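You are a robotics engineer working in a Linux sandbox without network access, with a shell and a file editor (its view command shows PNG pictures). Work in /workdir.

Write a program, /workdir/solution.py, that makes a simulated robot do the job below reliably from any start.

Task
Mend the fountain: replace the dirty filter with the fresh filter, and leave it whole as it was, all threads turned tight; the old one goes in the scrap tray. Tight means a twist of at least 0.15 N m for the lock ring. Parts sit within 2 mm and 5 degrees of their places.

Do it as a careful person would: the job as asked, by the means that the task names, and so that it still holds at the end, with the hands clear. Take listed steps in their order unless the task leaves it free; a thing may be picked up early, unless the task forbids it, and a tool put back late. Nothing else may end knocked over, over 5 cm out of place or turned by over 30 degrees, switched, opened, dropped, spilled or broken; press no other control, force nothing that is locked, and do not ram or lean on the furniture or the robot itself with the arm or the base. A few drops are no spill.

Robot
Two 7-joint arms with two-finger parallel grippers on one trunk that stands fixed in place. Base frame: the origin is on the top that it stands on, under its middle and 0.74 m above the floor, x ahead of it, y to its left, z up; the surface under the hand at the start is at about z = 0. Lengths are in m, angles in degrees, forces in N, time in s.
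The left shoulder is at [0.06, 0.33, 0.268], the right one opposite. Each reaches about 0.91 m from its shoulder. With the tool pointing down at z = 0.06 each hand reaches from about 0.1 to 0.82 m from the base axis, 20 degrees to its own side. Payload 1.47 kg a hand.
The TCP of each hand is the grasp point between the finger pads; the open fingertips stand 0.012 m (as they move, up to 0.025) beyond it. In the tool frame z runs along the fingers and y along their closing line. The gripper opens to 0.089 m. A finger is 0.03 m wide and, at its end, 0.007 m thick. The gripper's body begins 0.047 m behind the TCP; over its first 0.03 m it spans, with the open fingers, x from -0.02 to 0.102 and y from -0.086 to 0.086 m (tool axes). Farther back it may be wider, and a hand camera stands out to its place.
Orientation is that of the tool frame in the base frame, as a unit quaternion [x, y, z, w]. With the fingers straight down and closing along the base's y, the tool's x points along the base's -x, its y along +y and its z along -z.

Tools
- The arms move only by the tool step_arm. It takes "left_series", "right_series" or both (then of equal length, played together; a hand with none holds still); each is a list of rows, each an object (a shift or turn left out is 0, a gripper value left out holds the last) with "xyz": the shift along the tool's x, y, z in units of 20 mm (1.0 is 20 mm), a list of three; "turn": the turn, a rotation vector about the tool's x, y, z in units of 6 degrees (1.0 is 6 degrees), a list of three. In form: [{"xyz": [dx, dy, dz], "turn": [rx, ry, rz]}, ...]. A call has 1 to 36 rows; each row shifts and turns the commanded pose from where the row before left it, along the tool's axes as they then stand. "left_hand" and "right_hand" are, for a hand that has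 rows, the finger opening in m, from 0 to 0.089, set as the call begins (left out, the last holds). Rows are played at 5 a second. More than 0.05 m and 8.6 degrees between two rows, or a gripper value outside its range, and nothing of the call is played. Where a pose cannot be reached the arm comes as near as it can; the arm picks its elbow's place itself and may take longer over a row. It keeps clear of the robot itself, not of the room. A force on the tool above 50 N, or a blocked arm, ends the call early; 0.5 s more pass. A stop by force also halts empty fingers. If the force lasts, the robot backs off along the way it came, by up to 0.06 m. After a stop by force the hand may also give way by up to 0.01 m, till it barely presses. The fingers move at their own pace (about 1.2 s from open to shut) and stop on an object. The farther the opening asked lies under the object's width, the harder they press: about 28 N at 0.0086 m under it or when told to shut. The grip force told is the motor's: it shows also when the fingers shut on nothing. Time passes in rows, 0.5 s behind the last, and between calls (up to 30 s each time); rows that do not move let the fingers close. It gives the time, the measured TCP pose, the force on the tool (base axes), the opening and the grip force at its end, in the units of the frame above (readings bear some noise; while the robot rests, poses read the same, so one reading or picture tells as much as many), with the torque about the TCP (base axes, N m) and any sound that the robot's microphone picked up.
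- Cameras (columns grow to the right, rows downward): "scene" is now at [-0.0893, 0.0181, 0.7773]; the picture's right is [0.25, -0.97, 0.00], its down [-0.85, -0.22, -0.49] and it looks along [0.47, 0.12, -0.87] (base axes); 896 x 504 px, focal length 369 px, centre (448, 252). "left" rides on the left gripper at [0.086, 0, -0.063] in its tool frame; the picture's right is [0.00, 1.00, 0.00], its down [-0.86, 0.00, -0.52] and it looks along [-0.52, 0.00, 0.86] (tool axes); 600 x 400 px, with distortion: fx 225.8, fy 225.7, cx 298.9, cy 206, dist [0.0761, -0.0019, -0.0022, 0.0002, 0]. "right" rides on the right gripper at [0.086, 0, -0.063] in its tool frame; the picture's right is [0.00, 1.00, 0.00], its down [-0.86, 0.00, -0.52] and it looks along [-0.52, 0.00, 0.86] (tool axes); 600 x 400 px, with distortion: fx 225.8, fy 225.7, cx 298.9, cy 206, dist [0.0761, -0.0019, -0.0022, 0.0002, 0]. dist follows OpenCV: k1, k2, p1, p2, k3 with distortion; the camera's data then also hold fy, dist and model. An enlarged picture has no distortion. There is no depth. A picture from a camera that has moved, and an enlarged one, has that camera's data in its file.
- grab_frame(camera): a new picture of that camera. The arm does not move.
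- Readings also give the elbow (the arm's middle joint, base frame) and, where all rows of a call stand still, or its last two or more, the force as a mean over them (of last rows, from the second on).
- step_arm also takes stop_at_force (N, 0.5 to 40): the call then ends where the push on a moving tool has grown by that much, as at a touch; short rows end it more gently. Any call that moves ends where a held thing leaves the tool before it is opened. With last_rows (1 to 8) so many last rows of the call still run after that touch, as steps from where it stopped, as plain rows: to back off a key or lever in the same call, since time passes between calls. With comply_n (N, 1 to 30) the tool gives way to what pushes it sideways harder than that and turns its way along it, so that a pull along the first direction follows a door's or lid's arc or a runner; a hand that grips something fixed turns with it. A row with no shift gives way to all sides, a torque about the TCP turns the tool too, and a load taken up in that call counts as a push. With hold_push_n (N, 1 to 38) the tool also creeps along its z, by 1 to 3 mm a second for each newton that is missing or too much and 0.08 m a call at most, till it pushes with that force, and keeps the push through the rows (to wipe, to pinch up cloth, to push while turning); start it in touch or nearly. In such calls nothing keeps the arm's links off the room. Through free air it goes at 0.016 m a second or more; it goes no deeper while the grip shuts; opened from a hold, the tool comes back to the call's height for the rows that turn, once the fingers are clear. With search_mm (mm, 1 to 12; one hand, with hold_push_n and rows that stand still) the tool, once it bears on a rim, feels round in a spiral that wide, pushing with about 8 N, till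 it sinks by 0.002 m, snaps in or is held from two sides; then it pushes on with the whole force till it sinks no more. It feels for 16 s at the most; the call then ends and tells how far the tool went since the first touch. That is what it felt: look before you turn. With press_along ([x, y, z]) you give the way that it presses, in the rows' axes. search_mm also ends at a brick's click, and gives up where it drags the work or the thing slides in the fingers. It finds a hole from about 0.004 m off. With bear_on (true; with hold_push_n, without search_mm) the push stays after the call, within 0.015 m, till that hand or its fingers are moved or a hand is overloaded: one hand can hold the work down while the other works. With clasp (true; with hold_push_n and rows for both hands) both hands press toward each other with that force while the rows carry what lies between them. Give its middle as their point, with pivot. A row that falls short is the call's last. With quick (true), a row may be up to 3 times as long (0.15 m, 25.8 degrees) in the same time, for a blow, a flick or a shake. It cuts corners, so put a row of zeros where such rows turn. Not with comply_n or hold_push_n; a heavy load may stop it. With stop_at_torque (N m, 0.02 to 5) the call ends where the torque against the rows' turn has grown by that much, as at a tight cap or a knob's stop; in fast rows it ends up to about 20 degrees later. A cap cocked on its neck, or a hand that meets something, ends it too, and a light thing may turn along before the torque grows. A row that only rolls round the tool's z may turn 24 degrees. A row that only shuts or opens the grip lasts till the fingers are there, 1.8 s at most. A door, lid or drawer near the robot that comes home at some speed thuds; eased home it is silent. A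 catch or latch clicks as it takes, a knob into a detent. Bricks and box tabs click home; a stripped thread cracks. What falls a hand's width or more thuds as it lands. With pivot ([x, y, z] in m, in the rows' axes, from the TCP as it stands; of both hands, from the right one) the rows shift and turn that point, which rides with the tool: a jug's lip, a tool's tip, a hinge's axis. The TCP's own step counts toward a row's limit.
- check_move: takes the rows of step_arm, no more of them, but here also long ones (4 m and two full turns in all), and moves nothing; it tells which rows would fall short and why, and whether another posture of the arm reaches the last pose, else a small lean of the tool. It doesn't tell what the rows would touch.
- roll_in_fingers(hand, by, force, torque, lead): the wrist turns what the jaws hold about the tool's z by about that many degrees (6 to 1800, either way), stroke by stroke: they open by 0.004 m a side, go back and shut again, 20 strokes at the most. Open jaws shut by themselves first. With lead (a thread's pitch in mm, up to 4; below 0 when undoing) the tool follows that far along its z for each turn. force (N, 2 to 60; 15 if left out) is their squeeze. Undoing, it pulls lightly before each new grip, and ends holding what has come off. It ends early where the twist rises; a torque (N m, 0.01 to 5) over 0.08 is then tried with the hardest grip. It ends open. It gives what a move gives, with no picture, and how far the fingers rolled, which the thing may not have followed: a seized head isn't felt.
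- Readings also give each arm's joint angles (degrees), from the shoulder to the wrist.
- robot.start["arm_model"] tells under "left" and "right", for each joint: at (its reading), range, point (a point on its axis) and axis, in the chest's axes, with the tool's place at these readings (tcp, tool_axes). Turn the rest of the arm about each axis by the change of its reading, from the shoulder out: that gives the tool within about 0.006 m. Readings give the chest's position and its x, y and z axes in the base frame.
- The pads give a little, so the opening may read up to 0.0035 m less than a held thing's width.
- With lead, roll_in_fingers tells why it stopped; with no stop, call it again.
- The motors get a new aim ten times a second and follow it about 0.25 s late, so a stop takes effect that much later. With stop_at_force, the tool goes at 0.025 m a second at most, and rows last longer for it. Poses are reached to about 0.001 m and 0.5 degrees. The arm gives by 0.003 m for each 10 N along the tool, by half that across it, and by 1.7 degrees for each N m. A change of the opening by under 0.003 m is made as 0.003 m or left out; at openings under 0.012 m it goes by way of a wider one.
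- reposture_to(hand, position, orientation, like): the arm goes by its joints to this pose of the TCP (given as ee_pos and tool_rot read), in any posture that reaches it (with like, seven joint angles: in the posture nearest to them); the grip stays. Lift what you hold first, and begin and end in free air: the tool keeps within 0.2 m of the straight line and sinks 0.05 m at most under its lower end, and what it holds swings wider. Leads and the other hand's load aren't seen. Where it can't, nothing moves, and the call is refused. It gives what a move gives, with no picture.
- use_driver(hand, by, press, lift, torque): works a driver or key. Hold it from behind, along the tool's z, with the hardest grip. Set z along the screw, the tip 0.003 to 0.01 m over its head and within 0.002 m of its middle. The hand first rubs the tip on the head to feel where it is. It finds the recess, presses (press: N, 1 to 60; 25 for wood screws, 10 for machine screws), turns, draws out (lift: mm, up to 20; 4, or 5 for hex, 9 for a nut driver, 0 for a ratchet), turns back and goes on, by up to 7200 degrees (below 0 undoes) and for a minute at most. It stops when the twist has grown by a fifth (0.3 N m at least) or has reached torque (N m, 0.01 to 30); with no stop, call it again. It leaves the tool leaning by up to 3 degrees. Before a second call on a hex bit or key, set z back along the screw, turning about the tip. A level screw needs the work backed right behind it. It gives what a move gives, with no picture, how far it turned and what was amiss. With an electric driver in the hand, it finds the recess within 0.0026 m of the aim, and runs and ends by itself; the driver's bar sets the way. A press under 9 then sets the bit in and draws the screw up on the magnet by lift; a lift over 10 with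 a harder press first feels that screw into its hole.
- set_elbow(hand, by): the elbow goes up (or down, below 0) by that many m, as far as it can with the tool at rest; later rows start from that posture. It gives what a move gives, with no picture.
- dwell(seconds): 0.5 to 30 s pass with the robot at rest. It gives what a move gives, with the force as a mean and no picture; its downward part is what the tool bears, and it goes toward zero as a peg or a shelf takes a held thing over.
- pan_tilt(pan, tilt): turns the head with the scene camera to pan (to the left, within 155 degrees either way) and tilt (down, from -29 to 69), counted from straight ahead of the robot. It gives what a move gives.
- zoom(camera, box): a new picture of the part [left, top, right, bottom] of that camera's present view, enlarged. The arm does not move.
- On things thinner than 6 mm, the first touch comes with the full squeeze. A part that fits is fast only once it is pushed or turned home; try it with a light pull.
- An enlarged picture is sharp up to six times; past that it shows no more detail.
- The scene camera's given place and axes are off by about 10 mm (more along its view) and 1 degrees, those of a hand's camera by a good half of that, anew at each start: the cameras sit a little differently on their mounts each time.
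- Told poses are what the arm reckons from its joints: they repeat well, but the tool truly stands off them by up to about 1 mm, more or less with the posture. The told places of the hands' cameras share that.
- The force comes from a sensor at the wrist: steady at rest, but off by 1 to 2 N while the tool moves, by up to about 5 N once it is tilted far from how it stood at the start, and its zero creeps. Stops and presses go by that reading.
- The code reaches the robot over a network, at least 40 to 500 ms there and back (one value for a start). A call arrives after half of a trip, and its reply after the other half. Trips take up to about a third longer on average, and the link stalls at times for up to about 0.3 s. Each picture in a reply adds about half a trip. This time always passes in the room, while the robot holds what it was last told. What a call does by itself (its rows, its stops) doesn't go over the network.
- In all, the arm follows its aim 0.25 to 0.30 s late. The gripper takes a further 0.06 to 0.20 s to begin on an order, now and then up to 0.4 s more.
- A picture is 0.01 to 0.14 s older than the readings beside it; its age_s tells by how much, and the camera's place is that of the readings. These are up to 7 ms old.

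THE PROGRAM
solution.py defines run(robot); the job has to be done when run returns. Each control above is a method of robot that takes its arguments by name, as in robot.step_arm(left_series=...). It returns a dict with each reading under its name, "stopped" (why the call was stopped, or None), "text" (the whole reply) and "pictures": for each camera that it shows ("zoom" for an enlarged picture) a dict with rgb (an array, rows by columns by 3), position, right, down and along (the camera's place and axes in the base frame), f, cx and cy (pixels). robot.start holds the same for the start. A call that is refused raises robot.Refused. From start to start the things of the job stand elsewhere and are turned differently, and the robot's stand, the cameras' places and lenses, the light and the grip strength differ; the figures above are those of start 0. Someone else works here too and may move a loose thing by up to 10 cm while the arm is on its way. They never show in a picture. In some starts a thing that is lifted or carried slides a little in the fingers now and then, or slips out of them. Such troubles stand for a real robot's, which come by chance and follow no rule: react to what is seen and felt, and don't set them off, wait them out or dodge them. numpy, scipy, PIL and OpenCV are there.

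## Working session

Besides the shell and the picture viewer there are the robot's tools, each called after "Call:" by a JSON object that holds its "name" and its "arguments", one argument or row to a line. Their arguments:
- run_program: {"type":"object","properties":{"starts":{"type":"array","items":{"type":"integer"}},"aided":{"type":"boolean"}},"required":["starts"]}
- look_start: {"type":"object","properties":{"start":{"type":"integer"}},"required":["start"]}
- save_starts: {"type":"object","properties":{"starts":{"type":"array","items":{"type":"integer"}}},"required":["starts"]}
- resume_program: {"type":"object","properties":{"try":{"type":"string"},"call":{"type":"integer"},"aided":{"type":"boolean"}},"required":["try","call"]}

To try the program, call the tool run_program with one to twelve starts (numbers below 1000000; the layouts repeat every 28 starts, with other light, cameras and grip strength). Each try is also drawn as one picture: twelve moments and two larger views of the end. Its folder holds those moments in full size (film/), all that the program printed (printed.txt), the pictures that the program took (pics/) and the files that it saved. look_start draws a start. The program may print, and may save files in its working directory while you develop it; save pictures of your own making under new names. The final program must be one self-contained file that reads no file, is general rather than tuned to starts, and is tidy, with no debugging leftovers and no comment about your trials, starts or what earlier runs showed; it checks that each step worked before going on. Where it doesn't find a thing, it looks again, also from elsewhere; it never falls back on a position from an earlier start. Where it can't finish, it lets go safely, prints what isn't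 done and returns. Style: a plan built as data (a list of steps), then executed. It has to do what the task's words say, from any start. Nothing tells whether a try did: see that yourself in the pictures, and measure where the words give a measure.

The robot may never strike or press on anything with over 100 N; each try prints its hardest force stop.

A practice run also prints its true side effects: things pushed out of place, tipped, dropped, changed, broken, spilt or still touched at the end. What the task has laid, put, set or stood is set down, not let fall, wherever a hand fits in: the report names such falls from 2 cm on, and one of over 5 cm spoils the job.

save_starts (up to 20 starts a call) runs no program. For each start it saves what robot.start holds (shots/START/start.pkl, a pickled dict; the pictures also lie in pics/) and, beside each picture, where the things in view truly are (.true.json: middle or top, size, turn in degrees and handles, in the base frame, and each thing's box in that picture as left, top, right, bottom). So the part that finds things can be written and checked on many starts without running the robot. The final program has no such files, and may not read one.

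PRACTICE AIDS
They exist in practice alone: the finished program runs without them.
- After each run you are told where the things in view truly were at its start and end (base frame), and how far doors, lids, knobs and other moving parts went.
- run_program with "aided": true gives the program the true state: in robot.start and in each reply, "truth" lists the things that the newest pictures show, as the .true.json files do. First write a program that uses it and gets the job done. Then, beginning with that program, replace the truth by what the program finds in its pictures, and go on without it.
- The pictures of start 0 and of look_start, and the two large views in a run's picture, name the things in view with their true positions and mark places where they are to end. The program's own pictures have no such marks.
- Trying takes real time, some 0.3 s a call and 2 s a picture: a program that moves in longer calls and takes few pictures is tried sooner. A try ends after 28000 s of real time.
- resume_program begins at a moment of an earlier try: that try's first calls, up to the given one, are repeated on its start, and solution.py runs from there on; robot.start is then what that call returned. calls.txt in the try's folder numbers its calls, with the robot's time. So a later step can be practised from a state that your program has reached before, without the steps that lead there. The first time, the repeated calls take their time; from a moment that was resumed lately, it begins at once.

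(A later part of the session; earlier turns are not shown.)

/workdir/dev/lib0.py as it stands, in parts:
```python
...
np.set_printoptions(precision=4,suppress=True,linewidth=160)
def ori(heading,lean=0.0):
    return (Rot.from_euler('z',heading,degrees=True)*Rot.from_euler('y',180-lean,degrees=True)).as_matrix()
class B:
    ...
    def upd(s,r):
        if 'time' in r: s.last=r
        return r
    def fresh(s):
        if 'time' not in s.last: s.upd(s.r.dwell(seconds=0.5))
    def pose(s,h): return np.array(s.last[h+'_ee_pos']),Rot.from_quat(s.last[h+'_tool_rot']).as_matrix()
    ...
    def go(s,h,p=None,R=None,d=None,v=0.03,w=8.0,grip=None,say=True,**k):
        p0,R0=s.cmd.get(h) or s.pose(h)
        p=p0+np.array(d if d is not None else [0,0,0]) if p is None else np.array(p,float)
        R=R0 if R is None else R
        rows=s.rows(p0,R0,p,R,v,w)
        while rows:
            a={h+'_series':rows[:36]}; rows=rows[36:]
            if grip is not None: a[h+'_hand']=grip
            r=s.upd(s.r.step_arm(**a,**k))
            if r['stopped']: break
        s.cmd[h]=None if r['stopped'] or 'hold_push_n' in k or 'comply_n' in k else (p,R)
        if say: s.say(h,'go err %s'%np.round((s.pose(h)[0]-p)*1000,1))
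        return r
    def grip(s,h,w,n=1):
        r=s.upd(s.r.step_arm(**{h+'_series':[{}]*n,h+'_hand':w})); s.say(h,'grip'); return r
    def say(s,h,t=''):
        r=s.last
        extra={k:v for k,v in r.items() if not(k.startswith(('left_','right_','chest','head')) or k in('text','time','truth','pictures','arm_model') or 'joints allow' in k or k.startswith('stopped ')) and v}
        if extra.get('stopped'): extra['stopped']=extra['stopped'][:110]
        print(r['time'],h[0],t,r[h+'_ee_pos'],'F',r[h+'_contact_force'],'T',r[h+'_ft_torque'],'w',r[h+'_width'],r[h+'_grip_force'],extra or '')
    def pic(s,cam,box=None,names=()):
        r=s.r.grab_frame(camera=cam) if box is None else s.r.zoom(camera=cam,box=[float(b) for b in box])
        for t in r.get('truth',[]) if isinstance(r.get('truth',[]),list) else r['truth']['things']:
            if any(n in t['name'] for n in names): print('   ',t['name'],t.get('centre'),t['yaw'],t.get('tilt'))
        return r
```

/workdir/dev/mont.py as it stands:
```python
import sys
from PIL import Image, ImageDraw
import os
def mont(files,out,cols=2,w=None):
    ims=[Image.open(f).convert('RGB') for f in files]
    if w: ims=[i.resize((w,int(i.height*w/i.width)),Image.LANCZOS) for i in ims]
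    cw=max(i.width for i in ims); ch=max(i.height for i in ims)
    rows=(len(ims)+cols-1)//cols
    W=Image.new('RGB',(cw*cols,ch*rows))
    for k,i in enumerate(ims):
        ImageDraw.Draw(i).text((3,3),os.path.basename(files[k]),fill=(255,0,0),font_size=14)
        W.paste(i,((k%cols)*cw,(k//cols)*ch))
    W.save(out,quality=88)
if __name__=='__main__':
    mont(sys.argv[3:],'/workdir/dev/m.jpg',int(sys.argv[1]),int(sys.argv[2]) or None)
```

View /workdir/dev/m.jpg

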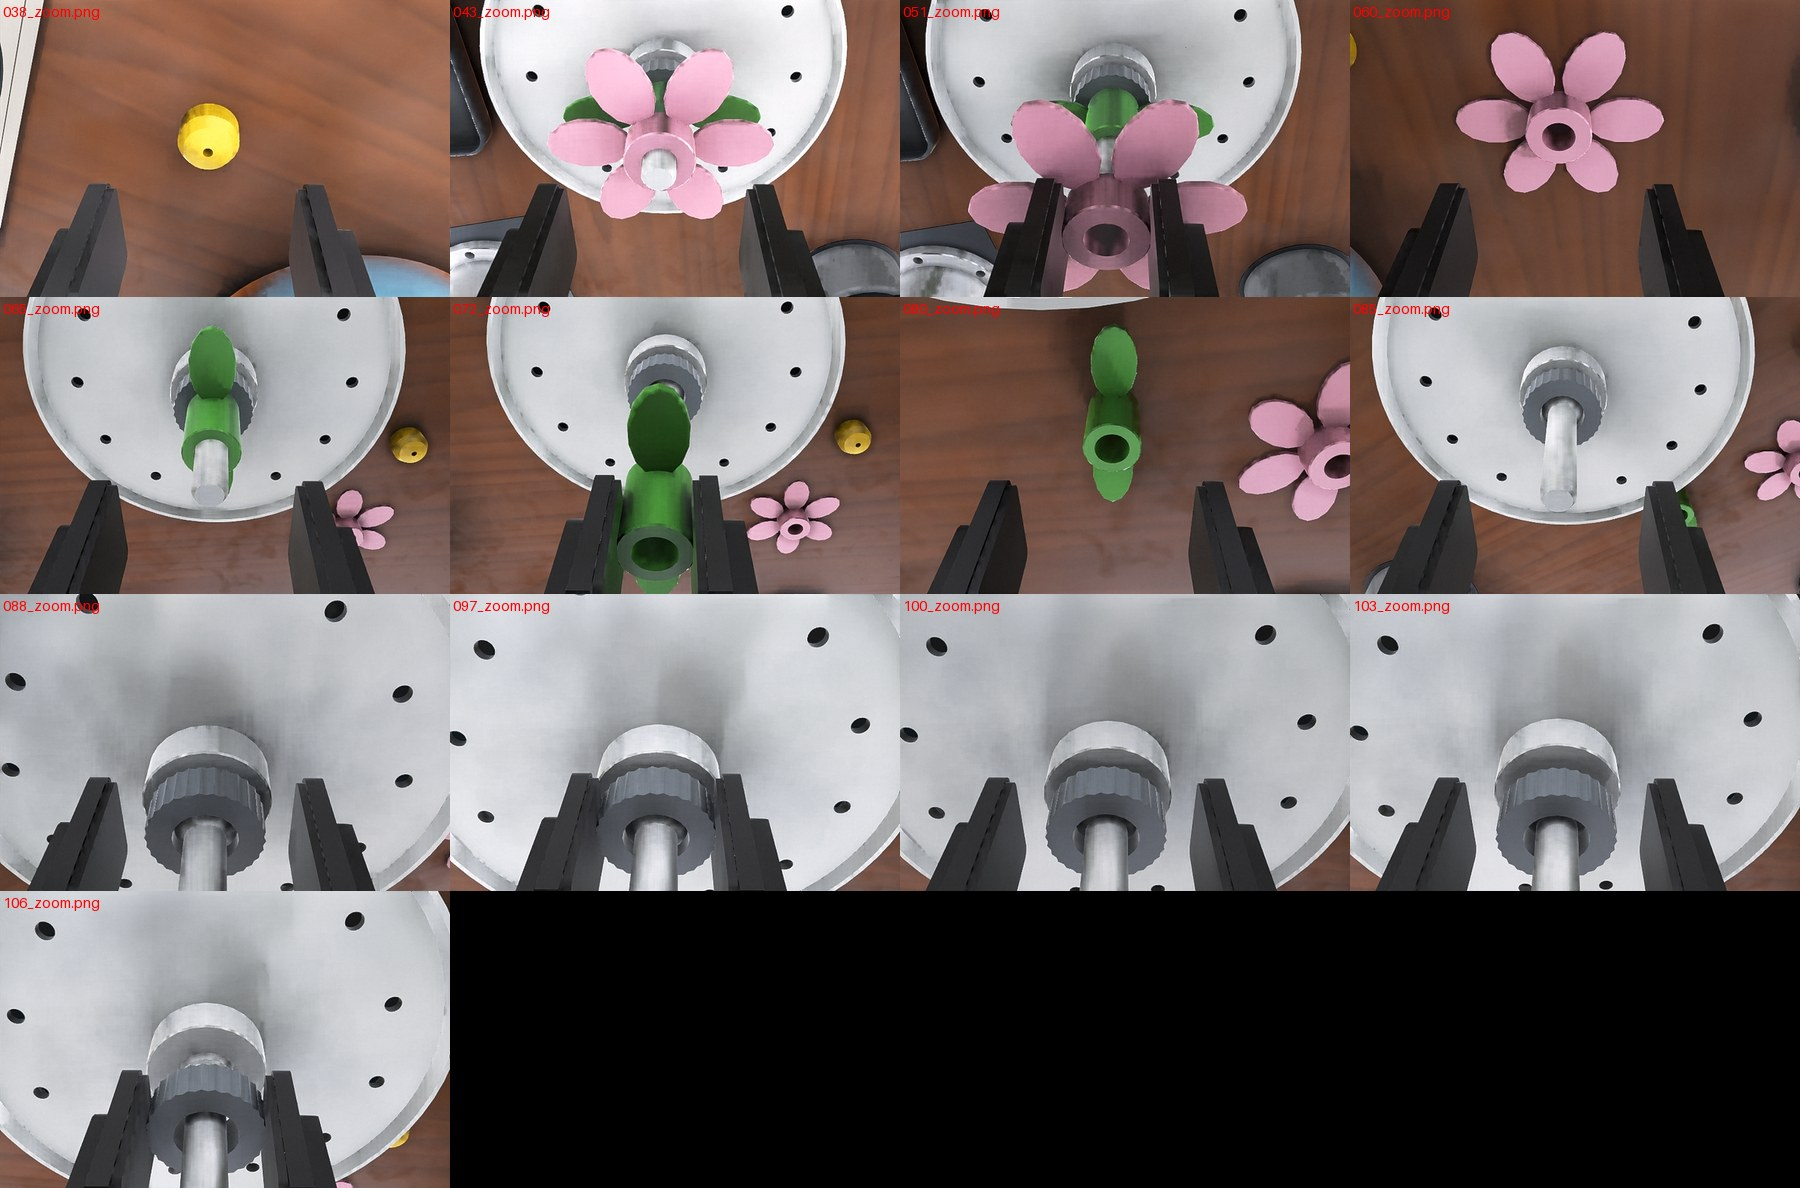

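```bash
cd /workdir; python3 - <<'E'
s=open('dev/lib0.py').read()
s=s.replace("def ori(","_f=open('log.txt','w')\ndef print(*a):\n    _f.write(' '.join(map(str,a))+'\\n'); _f.flush()\ndef ori(").replace("[:110]","[:18]+extra['stopped'][30:75]")
open('dev/lib0.py','w').write(s)
E
cat dev/lib0.py - > solution.py <<'E'
def run(robot):
    b=B(robot); h='right'; c=np.array([0.281,0.1147,0]); L='left'; b.fresh()
    Z=[165,135,435,315]
    b.go(h,d=[0,0,0.065],v=0.005,stop_at_force=5)
    b.pic(h,Z,['lock'])
    b.go(h,[0.19,0.0,0.2],say=False); b.go(h,[0.19,0.0,0.033],say=False)
    b.go(h,d=[0,0,-0.012],v=0.001,stop_at_force=2); zl=b.pose(h)[0][2]
    b.grip(h,0.05); b.go(h,d=[0,0,0.05],say=False); b.pic(h,Z,['lock']); b.go(h,[0.19,0.0,0.22],say=False)
    R=ori(-130,30); 
    def tcp(g): return np.array(g)-R@[0.006,0,0.018]
    b.go(h,tcp(c+[0,0,0.18]),R); print(b.last['right_joint angles'])
    b.pic(h,Z)
    b.go(h,tcp(c+[0,0,0.089]),v=0.005,stop_at_force=3)
    b.pic('scene',[395,185,505,305])
    b.grip(h,0.0)
    b.go(h,tcp(c+[0,0,0.195]),v=0.005,stop_at_force=8)
    b.pic(h,None,['dish'])
    D=np.array([0.21,-0.165,0])
    b.go(h,tcp(D+[0,0,0.195])); b.go(h,tcp(D+[0,0,0.03]));  print(b.last['right_joint angles'])
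    b.pic('scene',[395,185,505,305],['dish','dirty'])
    b.go(h,tcp(D+[0,0,0.012]),v=0.001,stop_at_force=3); zd=b.pose(h)[0]
    b.grip(h,0.05); b.go(h,tcp(D+[0,0,0.195]),say=False)
    b.go(h,c+[0,0,0.20],ori(-130),say=False); b.pic(h,[120,60,480,300],['dish'])
    b.go(h,tcp(c+[0,0,0.18]),R,say=False)
    b.go(h,tcp(c+[0,0,0.071]),v=0.005,stop_at_force=3)
    b.pic(h,Z)
    b.grip(h,0.0)
    b.go(h,tcp(c+[0,0,0.195]),v=0.005,stop_at_force=8)
    b.pic(h,None,['dirty'])
    T=np.array([0.316,0.332,0])
    b.go(L,[0.3,0.62,0.4],say=False)
    R0=R; R=ori(-20,30)
    b.go(h,tcp(T+[0,0,0.195]),R); b.go(h,tcp(T+[0,0,0.035]));  print(b.last['right_joint angles'])
    b.go(h,tcp(T+[0,0,0.015]),v=0.001,stop_at_force=3)
    b.grip(h,0.05); b.go(h,tcp(T+[0,0,0.195]),say=False)
    b.go(h,c+[0,0,0.20],ori(-130),say=False); b.pic(h,[120,60,480,300],['dirty'])
    R=R0; F=np.array([0.337,-0.236,0])
    b.go(h,F+[0,0,0.2],say=False);b.go(h,F+[0,0,0.1],say=False); b.pic(h,[120,60,480,300],['fresh'])
    b.go(h,tcp(F+[0,0,0.06]),R,say=False)
    b.go(h,tcp(F+[0,0,0.019]),v=0.005,stop_at_force=3)
    b.grip(h,0.0)
    b.go(h,tcp(F+[0,0,0.195]),say=False); b.go(h,tcp(c+[0,0,0.195]))
    b.pic(h,None,['fresh'])
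E
```

```text
(no output)
```

Call:
{"name": "resume_program", "arguments": {
  "try": "007_start0",
  "call": 82,
  "aided": true
}}

```text
start 0: the program ran to its end; ended at 316 s after 47 calls; force stops 2, the hardest at 82 N; side effects: ff filter is still touched; picture: runs/008_start0/film.png
truly, at the start (base frame, m): fountain basin middle [0.281, 0.115, 0.08], turned -102.0 degrees; drinking dish middle [0.281, 0.115, 0.081], turned -102.0 degrees; fresh filter middle [0.337, -0.236, 0.011], turned -87.0 degrees; flower stem middle [0.281, 0.115, 0.122], turned -102.0 degrees; petal ring middle [0.281, 0.115, 0.144], turned -102.0 degrees; lock ring middle [0.281, 0.115, 0.1], turned -102.0 degrees; nozzle cap middle [0.281, 0.115, 0.16], turned -102.0 degrees; scrap top [0.316, 0.332, 0.004], turned -97.0 degrees; fountain leaflet middle [0.567, -0.002, 0.132], turned -92.0 degrees; scrap tray middle [0.316, 0.332, 0.011], turned -97.0 degrees
truly, at the end (base frame, m): fountain basin middle [0.281, 0.115, 0.08], turned -102.0 degrees; drinking dish middle [0.211, -0.163, 0.011], turned -102.0 degrees; fresh filter middle [0.28, 0.115, 0.188], turned -87.0 degrees; flower stem middle [0.26, -0.04, 0.015], turned -103.0 degrees; petal ring middle [0.35, -0.079, 0.007], turned -102.0 degrees; lock ring middle [0.19, 0.0, 0.007], turned -61.0 degrees; nozzle cap middle [0.401, 0.001, 0.008], turned -103.0 degrees; dirty filter middle [0.293, 0.188, 0.087], turned -66.0 degrees; scrap top [0.316, 0.332, 0.004], turned -97.0 degrees; scrap tray middle [0.316, 0.332, 0.011], turned -97.0 degrees; fountain leaflet middle [0.567, -0.002, 0.132], turned -92.0 degrees; clay flowerpot middle [0.422, 0.57, 0.052], turned -97.0 degrees
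```

```bash
cd /workdir; d=$(ls -d runs/* | tail -1); ls $d; cut -c1-400 $d/log.txt; python3 dev/mont.py 4 450 $(ls $d/pics/*.png | tail -12); tail -2 $d/calls.txt
```

```text
calls.txt
film
film.png
log.txt
pics
printed.txt
solution.py
236.6 r go err [-0.2 -0.2 -0.2] [0.281, 0.1144, 0.1958] F [0.3, 0.0, -0.4] T [-0.01, 0.05, 0.0] w 0.034 28.1 
    lock ring [0.282, 0.115, 0.176] -61.0 1
242.5 r go err [ 0.  -0.1  5.3] [0.19, -0.0001, 0.0263] F [0.2, -0.1, 0.0] T [0.01, 0.05, 0.0] w 0.034 28.0 {'stopped': 'stopped in row 9 ( the force on the tool changed by as much as '}
244.1 r grip [0.19, -0.0001, 0.0263] F [0.2, 0.0, 0.0] T [-0.01, 0.03, 0.0] w 0.05 0.0 
    lock ring [0.19, 0.0, 0.007] -61.0 0
249.0 r go err [-0.6  0.3  0.2] [0.2828, 0.1179, 0.1988] F [-0.2, -0.1, -0.1] T [-0.01, -0.02, 0.01] w 0.05 0.0 
[-81.8, -50.1, 116.4, 72.1, 37.8, 112.1, -11.9]
253.6 r go err [-0.2  0.8  0.7] [0.2832, 0.1184, 0.1083] F [0.0, -0.4, -0.6] T [-0.02, 0.05, -0.01] w 0.05 0.0 
255.1 r grip [0.2834, 0.1182, 0.1087] F [-0.1, -0.1, 0.0] T [-0.01, 0.01, -0.02] w 0.0401 28.0 
260.1 r go err [0.3 1.  1.7] [0.2837, 0.1186, 0.2153] F [0.0, 0.0, -1.3] T [-0.04, 0.02, 0.01] w 0.0401 28.2 
    drinking dish [0.281, 0.115, 0.188] -102.0 0
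262.9 r go err [-0.2  1.   0.7] [0.2122, -0.1611, 0.2143] F [0.0, 0.0, -1.2] T [-0.04, 0.03, 0.0] w 0.0401 28.2 
264.7 r go err [0.2 2.  0.9] [0.2126, -0.1601, 0.0495] F [0.0, -0.2, -1.2] T [-0.01, 0.03, 0.0] w 0.0401 28.0 
[-39.3, -27.0, 90.9, 149.8, 26.6, 65.4, -24.8]
    drinking dish [0.21, -0.163, 0.022] -102.0 0
    dirty filter [0.281, 0.115, 0.063] -102.0 0
    steel cat dish [0.267, -0.468, 0.021] -97.0 0
    steel cat dish [0.543, -0.363, 0.021] -97.0 0
268.0 r go err [0.8 1.6 8.3] [0.2132, -0.1605, 0.0389] F [0.1, -0.2, -0.1] T [-0.02, 0.05, 0.01] w 0.0401 27.7 {'stopped': 'stopped in row 13 : the force on the tool changed by as much as'}
269.3 r grip [0.2132, -0.1605, 0.0388] F [0.2, -0.4, -0.1] T [0.02, 0.04, -0.02] w 0.0503 0.1 
    drinking dish [0.211, -0.163, 0.011] -102.0 0
280.4 r go err [ 0.1  0.3 -0.4] [0.2835, 0.1179, 0.0892] F [0.0, -0.1, -0.2] T [-0.02, 0.01, 0.01] w 0.0503 0.1 
282.5 r grip [0.2836, 0.118, 0.0895] F [0.4, -0.2, 1.0] T [0.01, 0.0, 0.01] w 0.034 28.1 
288.1 r go err [-0.6 -0.   0. ] [0.2828, 0.1176, 0.2136] F [0.1, 0.0, -0.7] T [-0.03, 0.03, 0.0] w 0.034 27.7 
    dirty filter [0.28, 0.115, 0.186] -102.0 0
292.3 r go err [ -19.8 -144.2   -0.9] [0.2926, 0.1891, 0.2127] F [-0.2, -0.2, -0.7] T [0.0, -0.01, 0.03] w 0.034 27.3 {'right hand out of reach, approached as far as the arm can': 'row 5 (row 5: the arm is stretched; short by 0.006 m and 2.0 degrees)'}
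294.2 r go err [ -18.5 -141.2   61.7] [0.2939, 0.1921, 0.1153] F [0.5, -3.8, 0.2] T [0.26, 0.1, -0.04] w 0.034 27.9 {'stopped': 'stopped in row 6 ( the force on the tool passed its limit at 82', 'stops so far': '1, the hardest at 82 N'}
[-87.9, -64.7, 127.4, 51.4, 30.4, 105.1, -34.7]
295.6 r go err [ -17.9 -138.5   80.3] [0.2945, 0.1948, 0.1139] F [0.0, 0.6, 0.9] T [0.04, 0.02, 0.01] w 0.034 28.1 {'stopped': 'stopped in row 4 ( the force on the tool changed by as much as ', 'stops so far': '1, the hardest at 82 N'}
296.9 r grip [0.2936, 0.1936, 0.113] F [0.1, -0.3, -0.2] T [0.02, 0.02, 0.01] w 0.05 0.1 {'stops so far': '1, the hardest at 82 N'}
    dirty filter [0.293, 0.188, 0.087] -66.0 0
    fresh filter [0.337, -0.236, 0.011] -87.0 0
309.6 r go err [-0.2  0.1 -0.3] [0.3392, -0.233, 0.0373] F [-0.1, 0.0, -0.2] T [-0.04, 0.0, 0.01] w 0.05 0.0 {'stops so far': '2, the hardest at 82 N'}
311.0 r grip [0.3394, -0.233, 0.0375] F [-0.2, -0.1, 0.1] T [-0.01, -0.03, 0.01] w 0.0333 27.6 {'stops so far': '2, the hardest at 82 N'}
315.8 r go err [-0.6  0.2  1.6] [0.2828, 0.1178, 0.2152] F [-0.1, -0.4, -0.7] T [0.0, 0.01, -0.01] w 0.0333 27.7 {'stops so far': '2, the hardest at 82 N'}
    fresh filter [0.28, 0.115, 0.188] -87.0 0
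128 315.8 s step_arm
129 315.9 s grab_frame
```

View /workdir/dev/m.jpg

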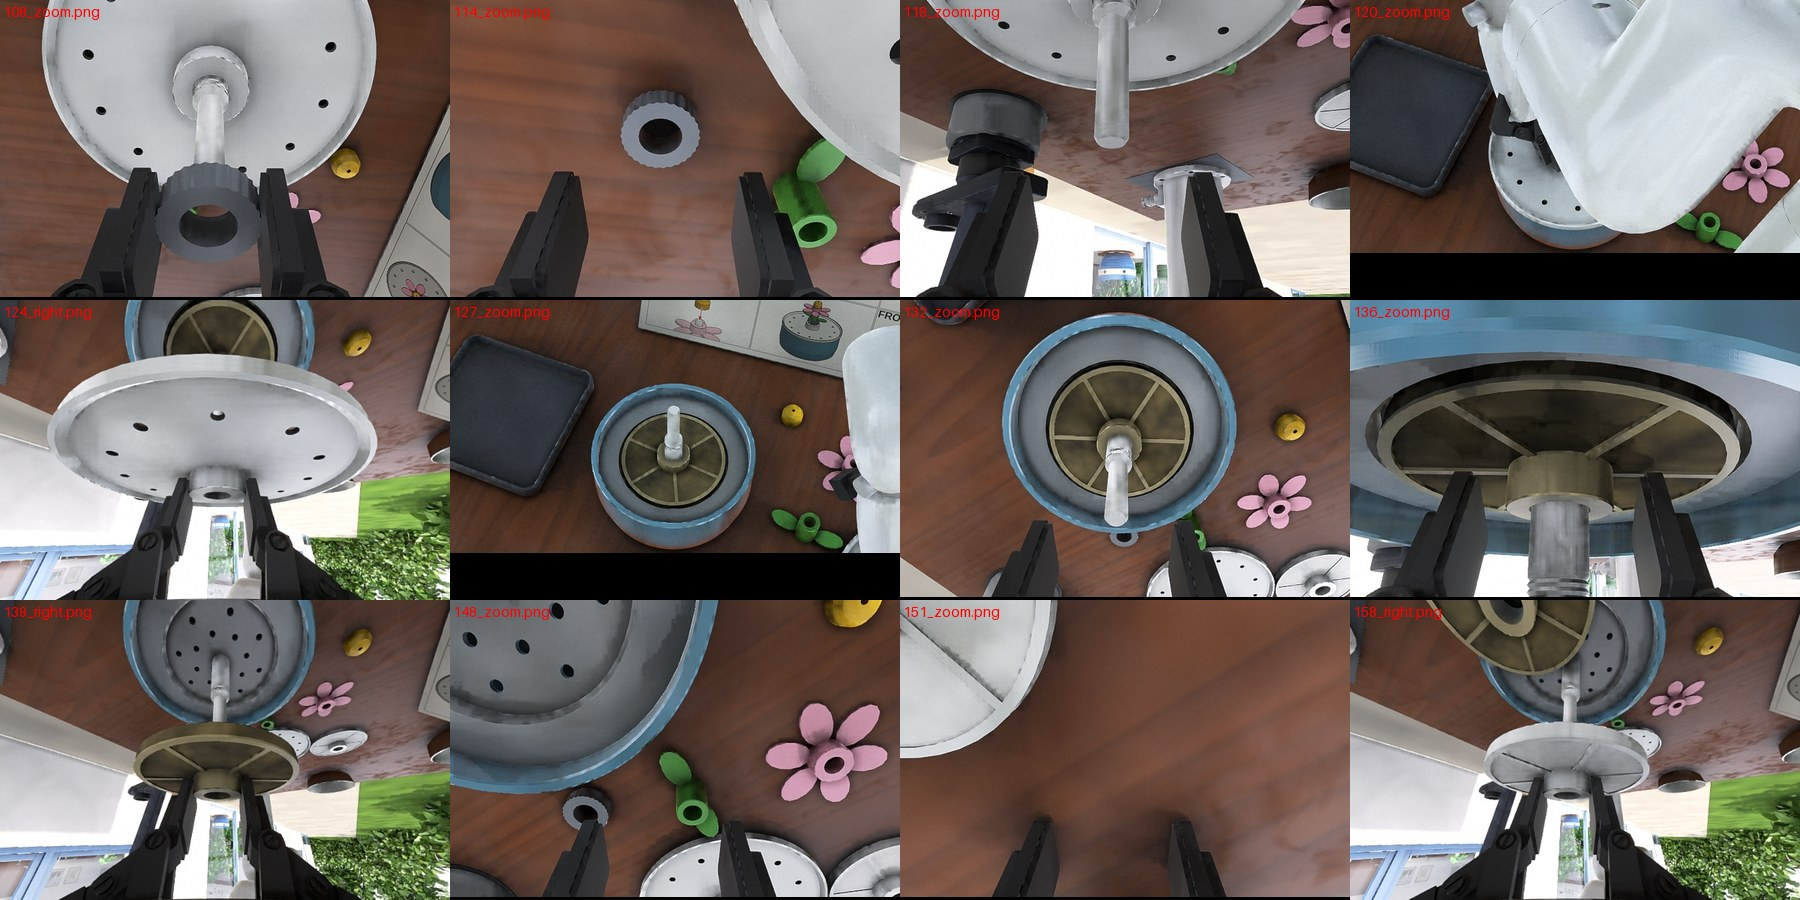

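```bash
cd /workdir; grep -n "288.1" runs/008_start0/calls.txt; python3 - <<'E'
s=open('dev/lib0.py').read()
s=s.replace("        if say: s.say(h,'go","        if 'out of reach' in r['text']: s.say(h,'SHORT'); raise SystemError\n        if say: s.say(h,'go")
open('dev/lib0.py','w').write(s)
E
cat dev/lib0.py - > solution.py <<'E'
def run(robot):
    b=B(robot); h='right'; c=np.array([0.281,0.1147,0]); L='left'; b.fresh()
    Z=[165,135,435,315]
    R=ori(-130,30); 
    def tcp(g): return np.array(g)-R@[0.006,0,0.018]
    T=np.array([0.316,0.332,0])
    b.go(L,[0.3,0.62,0.4],say=False)
    R0=R; R=ori(30,30)
    b.go(h,tcp(c+[0,0,0.195]),R)
    b.go(h,tcp(T+[0,0,0.195]),R); print(b.last['right_joint angles'])
    R=ori(0,30); b.go(h,tcp(T+[0,0,0.195]),R)
    b.go(h,tcp(T+[0,0,0.035]),v=0.005,stop_at_force=3);  print(b.last['right_joint angles'])
    b.go(h,tcp(T+[0,0,0.015]),v=0.001,stop_at_force=3)
    b.grip(h,0.05); b.go(h,tcp(T+[0,0,0.195]),say=False)
    b.go(h,c+[0,0,0.22],ori(0),say=False)
    b.go(h,c+[0,0,0.20],ori(-130),say=False); b.pic(h,[120,60,480,300],['dirty'])
    R=R0; F=np.array([0.337,-0.236,0])
    def fetch(F,z):
        b.go(h,tcp(F+[0,0,0.2]),R,say=False)
        b.go(h,tcp(F+[0,0,0.05]),R,say=False)
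        b.go(h,tcp(F+[0,0,z]),v=0.005,stop_at_force=3)
        b.grip(h,0.0)
        b.go(h,tcp(F+[0,0,0.195]),say=False); b.go(h,tcp(c+[0,0,0.195]))
    def put(z,n):
        b.go(h,tcp(c+[0,0,z]),v=0.003,stop_at_force=3)
        b.grip(h,0.05); b.go(h,tcp(c+[0,0,0.195]),say=False); b.pic(h,Z,[n])
    fetch(F,0.019); put(0.066,'fresh')
    fetch(np.array([0.211,-0.163,0]),0.02); put(0.084,'dish')
    R=ori(-130)
    def tcp(g): return np.array(g)
    fetch(np.array([0.19,0,0]),0.0265)
    b.go(h,c+[0,0,0.118],v=0.003,stop_at_force=3)
    for i in range(4):
        r=b.upd(robot.roll_in_fingers(hand=h,by=400,lead=2,torque=0.22)); b.say(h,'roll')
        b.pic(h,Z,['lock','basin','dish'])
        if r['stopped']: break
    b.cmd[h]=None
    b.grip(h,0)
    for i in range(6):
        b.upd(robot.step_arm(right_series=[{'turn':[0,0,0.1]}]*2+[{}]*3)); b.say(h,'turn')
        if abs(b.last['right_ft_torque'][2])>0.3: break
    b.pic(h,Z,['lock','basin','dish'])
    b.grip(h,0.05); b.go(h,d=[0,0,0.1])
E
```

```text
111:111 288.1 s step_arm
```

Call:
{"name": "resume_program", "arguments": {
  "try": "008_start0",
  "call": 111,
  "aided": true
}}

```text
start 0: the program ran to its end; ended at 490 s after 50 calls; force stops 0; side effects: none; picture: runs/009_start0/film.png
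truly, at the start (base frame, m): fountain basin middle [0.281, 0.115, 0.08], turned -102.0 degrees; drinking dish middle [0.281, 0.115, 0.081], turned -102.0 degrees; fresh filter middle [0.337, -0.236, 0.011], turned -87.0 degrees; flower stem middle [0.281, 0.115, 0.122], turned -102.0 degrees; petal ring middle [0.281, 0.115, 0.144], turned -102.0 degrees; lock ring middle [0.281, 0.115, 0.1], turned -102.0 degrees; nozzle cap middle [0.281, 0.115, 0.16], turned -102.0 degrees; scrap top [0.316, 0.332, 0.004], turned -97.0 degrees; fountain leaflet middle [0.567, -0.002, 0.132], turned -92.0 degrees; scrap tray middle [0.316, 0.332, 0.011], turned -97.0 degrees
truly, at the end (base frame, m): fountain basin middle [0.281, 0.115, 0.08], turned -102.0 degrees; drinking dish middle [0.281, 0.114, 0.081], turned -102.0 degrees; fresh filter middle [0.282, 0.116, 0.063], turned -88.0 degrees; flower stem middle [0.26, -0.04, 0.015], turned -103.0 degrees; petal ring middle [0.35, -0.079, 0.007], turned -102.0 degrees; lock ring middle [0.281, 0.115, 0.1], turned -75.0 degrees; nozzle cap middle [0.401, 0.001, 0.008], turned -103.0 degrees; dirty filter middle [0.316, 0.332, 0.015], turned 28.0 degrees; scrap top [0.316, 0.332, 0.004], turned -97.0 degrees; scrap tray middle [0.316, 0.332, 0.011], turned -97.0 degrees; fountain leaflet middle [0.567, -0.002, 0.132], turned -92.0 degrees; clay flowerpot middle [0.422, 0.57, 0.052], turned -97.0 degrees
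```

```bash
cd /workdir; d=$(ls -d runs/* | tail -1); cut -c1-400 $d/log.txt;  tail -2 $d/calls.txt
```

```text
295.2 r go err [-0.8  0.3  0.9] [0.2769, 0.1131, 0.2145] F [0.2, 0.3, -0.8] T [-0.04, 0.0, 0.0] w 0.034 28.0 
297.5 r go err [ 1.1 -0.8  0. ] [0.3138, 0.3293, 0.2136] F [0.2, 0.0, -0.8] T [0.01, -0.01, 0.02] w 0.034 27.7 
[39.5, 44.5, 52.7, 79.2, -65.7, 62.9, -104.4]
298.9 r go err [ 0.6 -1.  -0.1] [0.3128, 0.331, 0.2135] F [-0.2, 0.0, -0.6] T [0.0, -0.04, 0.02] w 0.034 28.0 
305.9 r go err [ 0.4 -0.6  1. ] [0.3126, 0.3314, 0.0546] F [0.0, -0.1, -0.5] T [0.0, 0.0, 0.02] w 0.034 27.8 
[55.7, 62.4, 39.6, 64.6, -70.4, 71.0, -72.6]
310.1 r go err [-0.3 -0.1  8. ] [0.3119, 0.3319, 0.0416] F [0.0, 0.1, 0.4] T [-0.08, 0.01, 0.0] w 0.034 28.0 {'stopped': 'stopped in row 18 : the force on the tool changed by as much as'}
311.3 r grip [0.3119, 0.3319, 0.0416] F [0.3, -0.1, -0.3] T [0.01, 0.02, 0.02] w 0.05 0.1 
326.4 r go err [-1.2 -1.4  0.3] [0.3382, -0.2345, 0.0379] F [0.0, -0.3, -0.4] T [-0.01, 0.02, -0.01] w 0.05 0.2 
327.6 r grip [0.3383, -0.2344, 0.0381] F [0.2, -0.2, -0.1] T [0.0, 0.02, -0.02] w 0.0333 27.9 
332.5 r go err [ 0.8 -0.4 -1. ] [0.2842, 0.1172, 0.2126] F [-0.2, -0.1, -0.6] T [-0.03, -0.01, 0.01] w 0.0333 27.9 
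342.4 r go err [-0.2 -0.4  5.2] [0.2832, 0.1172, 0.0898] F [-0.2, -0.3, 0.1] T [-0.03, 0.0, 0.0] w 0.0333 28.2 {'stopped': 'stopped in row 7 ( the force on the tool changed by as much as '}
343.6 r grip [0.2832, 0.1173, 0.0898] F [0.0, -0.1, -0.4] T [-0.03, 0.02, 0.0] w 0.05 0.1 
    fresh filter [0.282, 0.116, 0.063] -87.0 0
351.6 r go err [-0.6 -0.8 -0.2] [0.2128, -0.1609, 0.0384] F [0.0, -0.4, -0.1] T [0.02, 0.01, -0.01] w 0.05 0.0 
353.1 r grip [0.2127, -0.1609, 0.0384] F [0.0, -0.3, -0.1] T [-0.04, -0.03, 0.0] w 0.0401 28.0 
357.5 r go err [-0.5 -0.5  0.1] [0.2829, 0.1171, 0.2137] F [-0.6, -0.5, -1.5] T [0.02, -0.06, 0.02] w 0.0401 28.3 
365.5 r go err [-0.8 -0.7  5.6] [0.2826, 0.1169, 0.1082] F [-0.3, 0.1, 0.1] T [-0.07, -0.06, 0.01] w 0.0401 28.1 {'stopped': 'stopped in row 36 : the force on the tool changed by as much as'}
366.7 r grip [0.2826, 0.1168, 0.1081] F [0.0, -0.1, -0.3] T [-0.03, 0.03, 0.01] w 0.0503 0.1 
    drinking dish [0.281, 0.114, 0.081] -102.0 0
373.6 r go err [ 0.2 -0.5  0.1] [0.1902, -0.0005, 0.0266] F [0.2, -0.2, -0.4] T [0.02, 0.02, 0.01] w 0.0503 0.0 
375.1 r grip [0.1903, -0.0007, 0.0266] F [-0.1, -0.5, 0.1] T [0.04, -0.02, 0.01] w 0.0337 27.7 
378.8 r go err [0.1 0.2 0.8] [0.2811, 0.1149, 0.1958] F [0.3, -0.3, -0.5] T [0.04, 0.04, 0.0] w 0.0337 27.8 
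384.4 r go err [ 0.  -0.2  7.6] [0.281, 0.1145, 0.1256] F [-0.2, -0.3, 0.2] T [-0.01, 0.0, 0.03] w 0.0337 27.7 {'stopped': 'stopped in row 25 : the force on the tool changed by as much as'}
414.2 r roll [0.2814, 0.1147, 0.1233] F [0.0, -0.3, -0.5] T [0.03, -0.01, 0.01] w 0.0503 0.0 {'fingers rolled': 400.0, 'strokes': 4}
    fountain basin [0.281, 0.115, 0.08] -102.0 0
    drinking dish [0.281, 0.114, 0.081] -102.0 0
    lock ring [0.281, 0.115, 0.103] -99.0 0
445.7 r roll [0.2808, 0.1152, 0.1206] F [0.0, -0.3, -0.3] T [0.04, -0.01, 0.01] w 0.05 0.1 {'fingers rolled': 400.0, 'strokes': 4}
    fountain basin [0.281, 0.115, 0.08] -102.0 0
    drinking dish [0.281, 0.114, 0.081] -102.0 0
    lock ring [0.281, 0.115, 0.101] -138.0 0
483.6 r roll [0.2809, 0.1145, 0.1192] F [-0.1, 0.0, -0.1] T [-0.01, -0.02, 0.0] w 0.0493 0.0 {'stopped': 'the twist at the w the torque asked for', 'fingers rolled': 286.0, 'strokes': 4}
    fountain basin [0.281, 0.115, 0.08] -102.0 0
    drinking dish [0.281, 0.114, 0.081] -102.0 0
    lock ring [0.281, 0.115, 0.1] -75.0 0
485.1 r grip [0.2809, 0.1144, 0.1193] F [0.0, 0.6, -0.2] T [0.0, -0.2, -0.03] w 0.0326 27.3 
486.8 r turn [0.2809, 0.1145, 0.1193] F [0.0, -0.1, -0.2] T [-0.03, -0.13, 0.39] w 0.0326 28.3 
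    fountain basin [0.281, 0.115, 0.08] -102.0 0
    drinking dish [0.281, 0.114, 0.081] -102.0 0
    lock ring [0.281, 0.115, 0.1] -75.0 0
488.1 r grip [0.2809, 0.1145, 0.1192] F [-0.2, 0.0, -0.1] T [-0.01, -0.03, 0.0] w 0.05 0.0 
489.5 r go err [-0.6 -0.4  0.5] [0.2803, 0.1141, 0.2197] F [0.2, 0.0, -0.5] T [-0.02, 0.01, 0.0] w 0.05 0.0 
160 488.1 s step_arm
161 489.5 s step_arm
```

```bash
cd /workdir; cat dev/lib0.py - > solution.py <<'E'
def run(robot):
    b=B(robot); h='right'; c=np.array([0.281,0.1146,0]); L='left'; b.fresh()
    Z=[165,135,435,315]
    def fetch(F,z,R):
        F=np.array(F)
        b.go(h,F+[0,0,0.22],R,say=False)
        b.go(h,F+[0,0,0.07],R,say=False,grip=0.04)
        b.go(h,F+[0,0,z],v=0.005,stop_at_force=3)
        b.grip(h,0.0)
        b.go(h,F+[0,0,0.22],say=False); b.go(h,c+[0,0,0.22],say=False)
    def trial(z0,z1,n):
        for off in ([0.001,0,0],[0.002,0,0],[0,0.002,0],[0,-0.003,0]):
            off=np.array(off); print(off)
            b.go(h,c+off+[0,0,z0],v=0.01,say=False)
            b.go(h,c+off+[0,0,z1],v=0.001,stop_at_force=4)
            b.go(h,d=[0,0,z0-b.pose(h)[0][2]],v=0.004,say=False)
        b.pic(h,Z,[n,'basin'])
        b.go(h,c+off+[0,0,z1],v=0.001,stop_at_force=2)
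        b.upd(robot.step_arm(right_series=[{}]*5,hold_push_n=5,search_mm=4)); b.say(h,'search'); b.cmd[h]=None
        b.pic(h,Z,[n,'basin'])
    fetch([0.2596,-0.04,0],0.0376,ori(-102))
    trial(0.202,0.19,'stem')
    b.go(h,c+[0,0,0.14],v=0.003,stop_at_force=4)
    b.grip(h,0.04); b.go(h,c+[0,0,0.22],say=False); b.pic(h,Z,['stem'])
    fetch([0.3505,-0.079,0],0.0287,ori(-192))
    trial(0.193,0.182,'petal')
    b.go(h,c+[0,0,0.16],v=0.002,stop_at_force=4)
    b.grip(h,0.04); b.go(h,c+[0,0,0.22],say=False); b.pic(h,Z,['stem','petal'])
    fetch([0.4007,0.001,0],0.023,ori(-250))
    trial(0.187,0.178,'cap')
    for i in range(14):
        r=b.go(h,d=[0,0,-0.001])
        if r['right_contact_force'][2]>25: break
    b.pic(h,Z,['cap'])
    b.grip(h,0.04); b.go(h,c+[0,0,0.22],say=False); b.pic(h,Z,['stem','petal','cap'])
E
```

```text
(no output)
```

Call:
{"name": "resume_program", "arguments": {
  "try": "009_start0",
  "call": 161,
  "aided": true
}}

```text
start 0: the program ran to its end; ended at 625 s after 92 calls; force stops 0; side effects: none; picture: runs/010_start0/film.png
truly, at the start (base frame, m): fountain basin middle [0.281, 0.115, 0.08], turned -102.0 degrees; drinking dish middle [0.281, 0.115, 0.081], turned -102.0 degrees; fresh filter middle [0.337, -0.236, 0.011], turned -87.0 degrees; flower stem middle [0.281, 0.115, 0.122], turned -102.0 degrees; petal ring middle [0.281, 0.115, 0.144], turned -102.0 degrees; lock ring middle [0.281, 0.115, 0.1], turned -102.0 degrees; nozzle cap middle [0.281, 0.115, 0.16], turned -102.0 degrees; scrap top [0.316, 0.332, 0.004], turned -97.0 degrees; fountain leaflet middle [0.567, -0.002, 0.132], turned -92.0 degrees; scrap tray middle [0.316, 0.332, 0.011], turned -97.0 degrees
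truly, at the end (base frame, m): fountain basin middle [0.281, 0.115, 0.08], turned -102.0 degrees; drinking dish middle [0.281, 0.114, 0.081], turned -102.0 degrees; fresh filter middle [0.282, 0.116, 0.063], turned -88.0 degrees; flower stem middle [0.282, 0.115, 0.122], turned -102.0 degrees; petal ring middle [0.281, 0.115, 0.144], turned -101.0 degrees; lock ring middle [0.281, 0.115, 0.1], turned -72.0 degrees; nozzle cap middle [0.281, 0.115, 0.16], turned -104.0 degrees; dirty filter middle [0.316, 0.332, 0.015], turned 28.0 degrees; scrap top [0.316, 0.332, 0.004], turned -97.0 degrees; scrap tray middle [0.316, 0.332, 0.011], turned -97.0 degrees; fountain leaflet middle [0.567, -0.002, 0.132], turned -92.0 degrees; clay flowerpot middle [0.422, 0.57, 0.052], turned -97.0 degrees
```

```bash
cd /workdir; d=$(ls -d runs/* | tail -1); cut -c1-400 $d/log.txt | sed 's/the force on the tool changed by as much as//';  tail -2 $d/calls.txt
```

```text
494.1 r go err [ 0.5  0.2 -0.1] [0.2601, -0.0398, 0.0375] F [0.1, 0.0, -0.2] T [-0.01, 0.01, 0.01] w 0.0401 0.0 
495.5 r grip [0.2601, -0.0398, 0.0375] F [0.0, 0.1, 0.0] T [-0.02, -0.02, 0.01] w 0.0207 27.3 
[0.001 0.    0.   ]
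503.8 r go err [-0.6 -0.3  0.6] [0.2814, 0.1143, 0.1906] F [-0.2, 0.3, -0.3] T [-0.02, -0.02, 0.01] w 0.0207 27.5 
[0.002 0.    0.   ]
508.6 r go err [-0.1  0.3  6.3] [0.2829, 0.1149, 0.1963] F [-0.2, -0.3, 0.1] T [0.01, 0.02, 0.01] w 0.0207 28.0 {'stopped': 'stopped in row 11 : '}
[0.    0.002 0.   ]
513.4 r go err [-0.1 -1.1  4.1] [0.2809, 0.1155, 0.1941] F [-0.2, -0.5, -0.4] T [-0.05, -0.02, 0.0] w 0.0207 27.9 {'stopped': 'stopped in row 12 : '}
[ 0.    -0.003  0.   ]
518.4 r go err [-0.1  2.1  3.4] [0.2809, 0.1137, 0.1934] F [0.7, 4.2, -2.0] T [0.14, -0.01, 0.0] w 0.0207 27.7 {'stopped': 'stopped in row 13 : '}
    fountain basin [0.281, 0.115, 0.08] -102.0 0
    flower stem [0.281, 0.112, 0.18] -103.0 0
522.2 r go err [-0.9 -0.6  7.4] [0.2801, 0.111, 0.1974] F [-0.1, -0.3, 0.1] T [-0.01, -0.03, 0.0] w 0.0207 27.8 {'stopped': 'stopped in row 9 (  '}
530.2 r search [0.2813, 0.1143, 0.1446] F [-0.4, -0.4, 0.2] T [0.02, -0.04, 0.0] w 0.0207 27.6 {'stopped': 'stopped in row 5 ( it sank and bears again, or is held from two', 'the right tool went since the first touch': [0.0008, 0.0023, -0.052]}
    fountain basin [0.281, 0.115, 0.08] -102.0 0
    flower stem [0.282, 0.115, 0.122] -103.0 1
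531.4 r go err [ 0.3 -0.2  4.6] [0.2813, 0.1144, 0.1446] F [0.1, -0.2, 0.0] T [0.0, 0.0, 0.0] w 0.0207 28.3 {'stopped': 'stopped in row 2 (  '}
532.6 r grip [0.2813, 0.1144, 0.1445] F [0.0, -0.1, -0.4] T [0.0, -0.01, 0.01] w 0.0401 0.0 
    flower stem [0.282, 0.115, 0.122] -103.0 0
541.1 r go err [-0.2  0.5  0.2] [0.3503, -0.0785, 0.0289] F [-0.2, -0.3, -0.3] T [0.03, -0.04, 0.01] w 0.0401 0.2 
542.5 r grip [0.3503, -0.0788, 0.0287] F [-0.2, -0.3, -0.3] T [0.03, -0.03, 0.01] w 0.0258 28.0 
[0.001 0.    0.   ]
551.0 r go err [-0.3  0.4  0.2] [0.2817, 0.115, 0.1822] F [0.0, -0.3, -0.5] T [0.02, -0.01, 0.01] w 0.0258 27.2 
[0.002 0.    0.   ]
555.8 r go err [-0.8  1.   4.1] [0.2822, 0.1156, 0.1861] F [-1.9, -0.6, 0.5] T [0.0, 0.02, 0.01] w 0.0258 28.3 {'stopped': 'stopped in row 11 : '}
[0.    0.002 0.   ]
560.4 r go err [ 0.4 -1.1  3.6] [0.2814, 0.1155, 0.1856] F [-0.3, -0.5, -0.2] T [-0.01, -0.05, 0.01] w 0.0258 27.8 {'stopped': 'stopped in row 11 : '}
[ 0.    -0.003  0.   ]
565.0 r go err [0.  1.7 4.3] [0.281, 0.1133, 0.1863] F [-0.3, 2.6, 0.6] T [0.06, -0.04, 0.0] w 0.0258 28.0 {'stopped': 'stopped in row 11 : '}
    fountain basin [0.281, 0.115, 0.08] -102.0 0
    petal ring [0.281, 0.112, 0.171] -102.0 0
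568.5 r go err [0.1 0.8 6. ] [0.2811, 0.1124, 0.188] F [-0.2, 0.5, 0.2] T [0.01, -0.01, 0.0] w 0.0258 27.9 {'stopped': 'stopped in row 8 (  '}
573.0 r search [0.2812, 0.1142, 0.1654] F [-0.4, 0.0, 0.4] T [-0.03, -0.06, 0.0] w 0.0258 27.5 {'stopped': 'stopped in row 5 ( it sank and bears again, or is held from two', 'the right tool went since the first touch': [0.0003, 0.0011, -0.0208]}
    fountain basin [0.281, 0.115, 0.08] -102.0 0
    petal ring [0.281, 0.114, 0.144] -102.0 0
574.3 r go err [0.3 0.1 5.4] [0.2813, 0.1147, 0.1654] F [-0.7, -0.1, 0.5] T [-0.05, -0.08, 0.0] w 0.0258 27.8 {'stopped': 'stopped in row 3 (  '}
575.3 r grip [0.2813, 0.1146, 0.1653] F [-0.3, -0.2, -0.3] T [0.0, -0.06, 0.01] w 0.0401 0.1 
    flower stem [0.282, 0.115, 0.122] -102.0 0
    petal ring [0.281, 0.115, 0.144] -102.0 0
583.4 r go err [0.9 1.  0.6] [0.4016, 0.002, 0.0236] F [-0.2, 0.0, 0.0] T [-0.01, -0.04, 0.01] w 0.0401 0.0 {'stopped': 'stopped in row 10 : '}
584.8 r grip [0.4008, 0.0017, 0.0247] F [-1.2, 0.1, 2.2] T [-0.05, -0.03, -0.01] w 0.0235 27.7 
[0.001 0.    0.   ]
592.8 r go err [-1.2  0.2  0.2] [0.2808, 0.1148, 0.1782] F [-0.9, 0.5, 0.5] T [0.01, -0.05, 0.01] w 0.0235 27.1 {'stopped': 'stopped in row 10 : '}
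[0.002 0.    0.   ]
596.8 r go err [ 1.6 -0.6  6.7] [0.2846, 0.114, 0.1847] F [-0.3, -0.2, 0.3] T [0.01, -0.06, 0.01] w 0.0235 27.5 {'stopped': 'stopped in row 6 (  '}
[0.    0.002 0.   ]
600.6 r go err [-0.1 -0.6  4.1] [0.2809, 0.116, 0.1821] F [-0.4, -0.9, -0.2] T [0.03, -0.07, 0.0] w 0.0235 28.1 {'stopped': 'stopped in row 8 (  '}
[ 0.    -0.003  0.   ]
604.4 r go err [-0.2  1.1  6.5] [0.2808, 0.1127, 0.1845] F [-0.5, -0.2, 0.1] T [-0.02, -0.08, 0.01] w 0.0235 28.0 {'stopped': 'stopped in row 7 (  '}
    fountain basin [0.281, 0.115, 0.08] -102.0 0
    nozzle cap [0.281, 0.112, 0.17] -103.0 0
607.1 r go err [-0.2  0.5  6.5] [0.2808, 0.1121, 0.1845] F [-0.3, -0.6, 0.3] T [0.03, -0.05, 0.01] w 0.0235 27.9 {'stopped': 'stopped in row 6 (  '}
610.5 r search [0.2806, 0.1151, 0.178] F [-0.5, -0.1, 0.9] T [-0.01, -0.08, 0.0] w 0.0235 27.5 {'stopped': 'stopped in row 5 ( it sank and bears again, or is held from two', 'the right tool went since the first touch': [-0.0002, 0.0023, -0.0065]}
    fountain basin [0.281, 0.115, 0.08] -102.0 0
    nozzle cap [0.281, 0.114, 0.161] -103.0 1
611.4 r go err [0.2 0.2 0.9] [0.2808, 0.1153, 0.1779] F [-0.1, -0.1, 1.9] T [0.0, -0.04, 0.01] w 0.0235 28.1 
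612.3 r go err [0.3 0.4 1.9] [0.2809, 0.1155, 0.1779] F [-0.4, -0.9, 3.9] T [-0.01, -0.04, 0.01] w 0.0235 28.1 
613.1 r go err [0.4 0.4 3.1] [0.281, 0.1155, 0.1781] F [-1.1, -2.3, 6.1] T [-0.04, -0.03, 0.01] w 0.0235 28.3 
613.9 r go err [0.4 0.6 4. ] [0.281, 0.1157, 0.178] F [-1.7, -3.4, 8.2] T [-0.1, -0.02, 0.01] w 0.0235 27.6 
614.7 r go err [0.3 0.5 5. ] [0.2809, 0.1156, 0.178] F [-2.1, -2.3, 9.5] T [-0.12, 0.0, 0.01] w 0.0235 28.2 
615.5 r go err [0.4 0.6 6. ] [0.281, 0.1157, 0.178] F [-2.7, -5.7, 12.3] T [-0.11, -0.01, 0.01] w 0.0235 27.5 
616.4 r go err [0.3 0.6 6.9] [0.2809, 0.1157, 0.1779] F [-3.3, -4.6, 13.8] T [-0.13, -0.01, 0.01] w 0.0235 28.2 
617.2 r go err [0.4 0.6 7.9] [0.281, 0.1157, 0.1779] F [-3.7, -5.6, 15.6] T [-0.14, -0.01, 0.01] w 0.0235 27.9 
618.1 r go err [0.4 0.6 8.9] [0.281, 0.1157, 0.1779] F [-4.2, -6.8, 17.4] T [-0.12, 0.01, 0.01] w 0.0235 27.7 
618.9 r go err [0.4 0.7 9.8] [0.281, 0.1158, 0.1778] F [-4.6, -7.7, 19.6] T [-0.17, 0.04, 0.01] w 0.0235 27.9 
619.7 r go err [ 0.3  0.8 10.6] [0.2809, 0.1159, 0.1776] F [-5.0, -8.5, 21.3] T [-0.17, 0.05, 0.01] w 0.0235 28.1 
620.5 r go err [ 0.3  0.8 11.3] [0.2809, 0.1159, 0.1773] F [-5.2, -8.9, 21.6] T [-0.16, 0.02, 0.01] w 0.0235 27.8 
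621.4 r go err [-0.1  0.7 11.1] [0.2805, 0.1158, 0.1761] F [-5.3, -9.6, 21.7] T [-0.14, 0.11, 0.02] w 0.0235 27.9 {'heard': 'snap'}
622.2 r go err [-0.1  0.8 12. ] [0.2805, 0.1159, 0.176] F [-5.6, -10.0, 23.9] T [-0.17, 0.07, 0.02] w 0.0235 28.0 
    nozzle cap [0.281, 0.115, 0.16] -104.0 1
624.0 r grip [0.2805, 0.1158, 0.1759] F [-0.2, -0.4, -0.6] T [0.04, -0.05, 0.01] w 0.0405 0.1 
    flower stem [0.282, 0.115, 0.122] -102.0 0
    petal ring [0.281, 0.115, 0.144] -101.0 0
    nozzle cap [0.281, 0.115, 0.16] -104.0 0
252 625.0 s step_arm
253 625.1 s zoom
```

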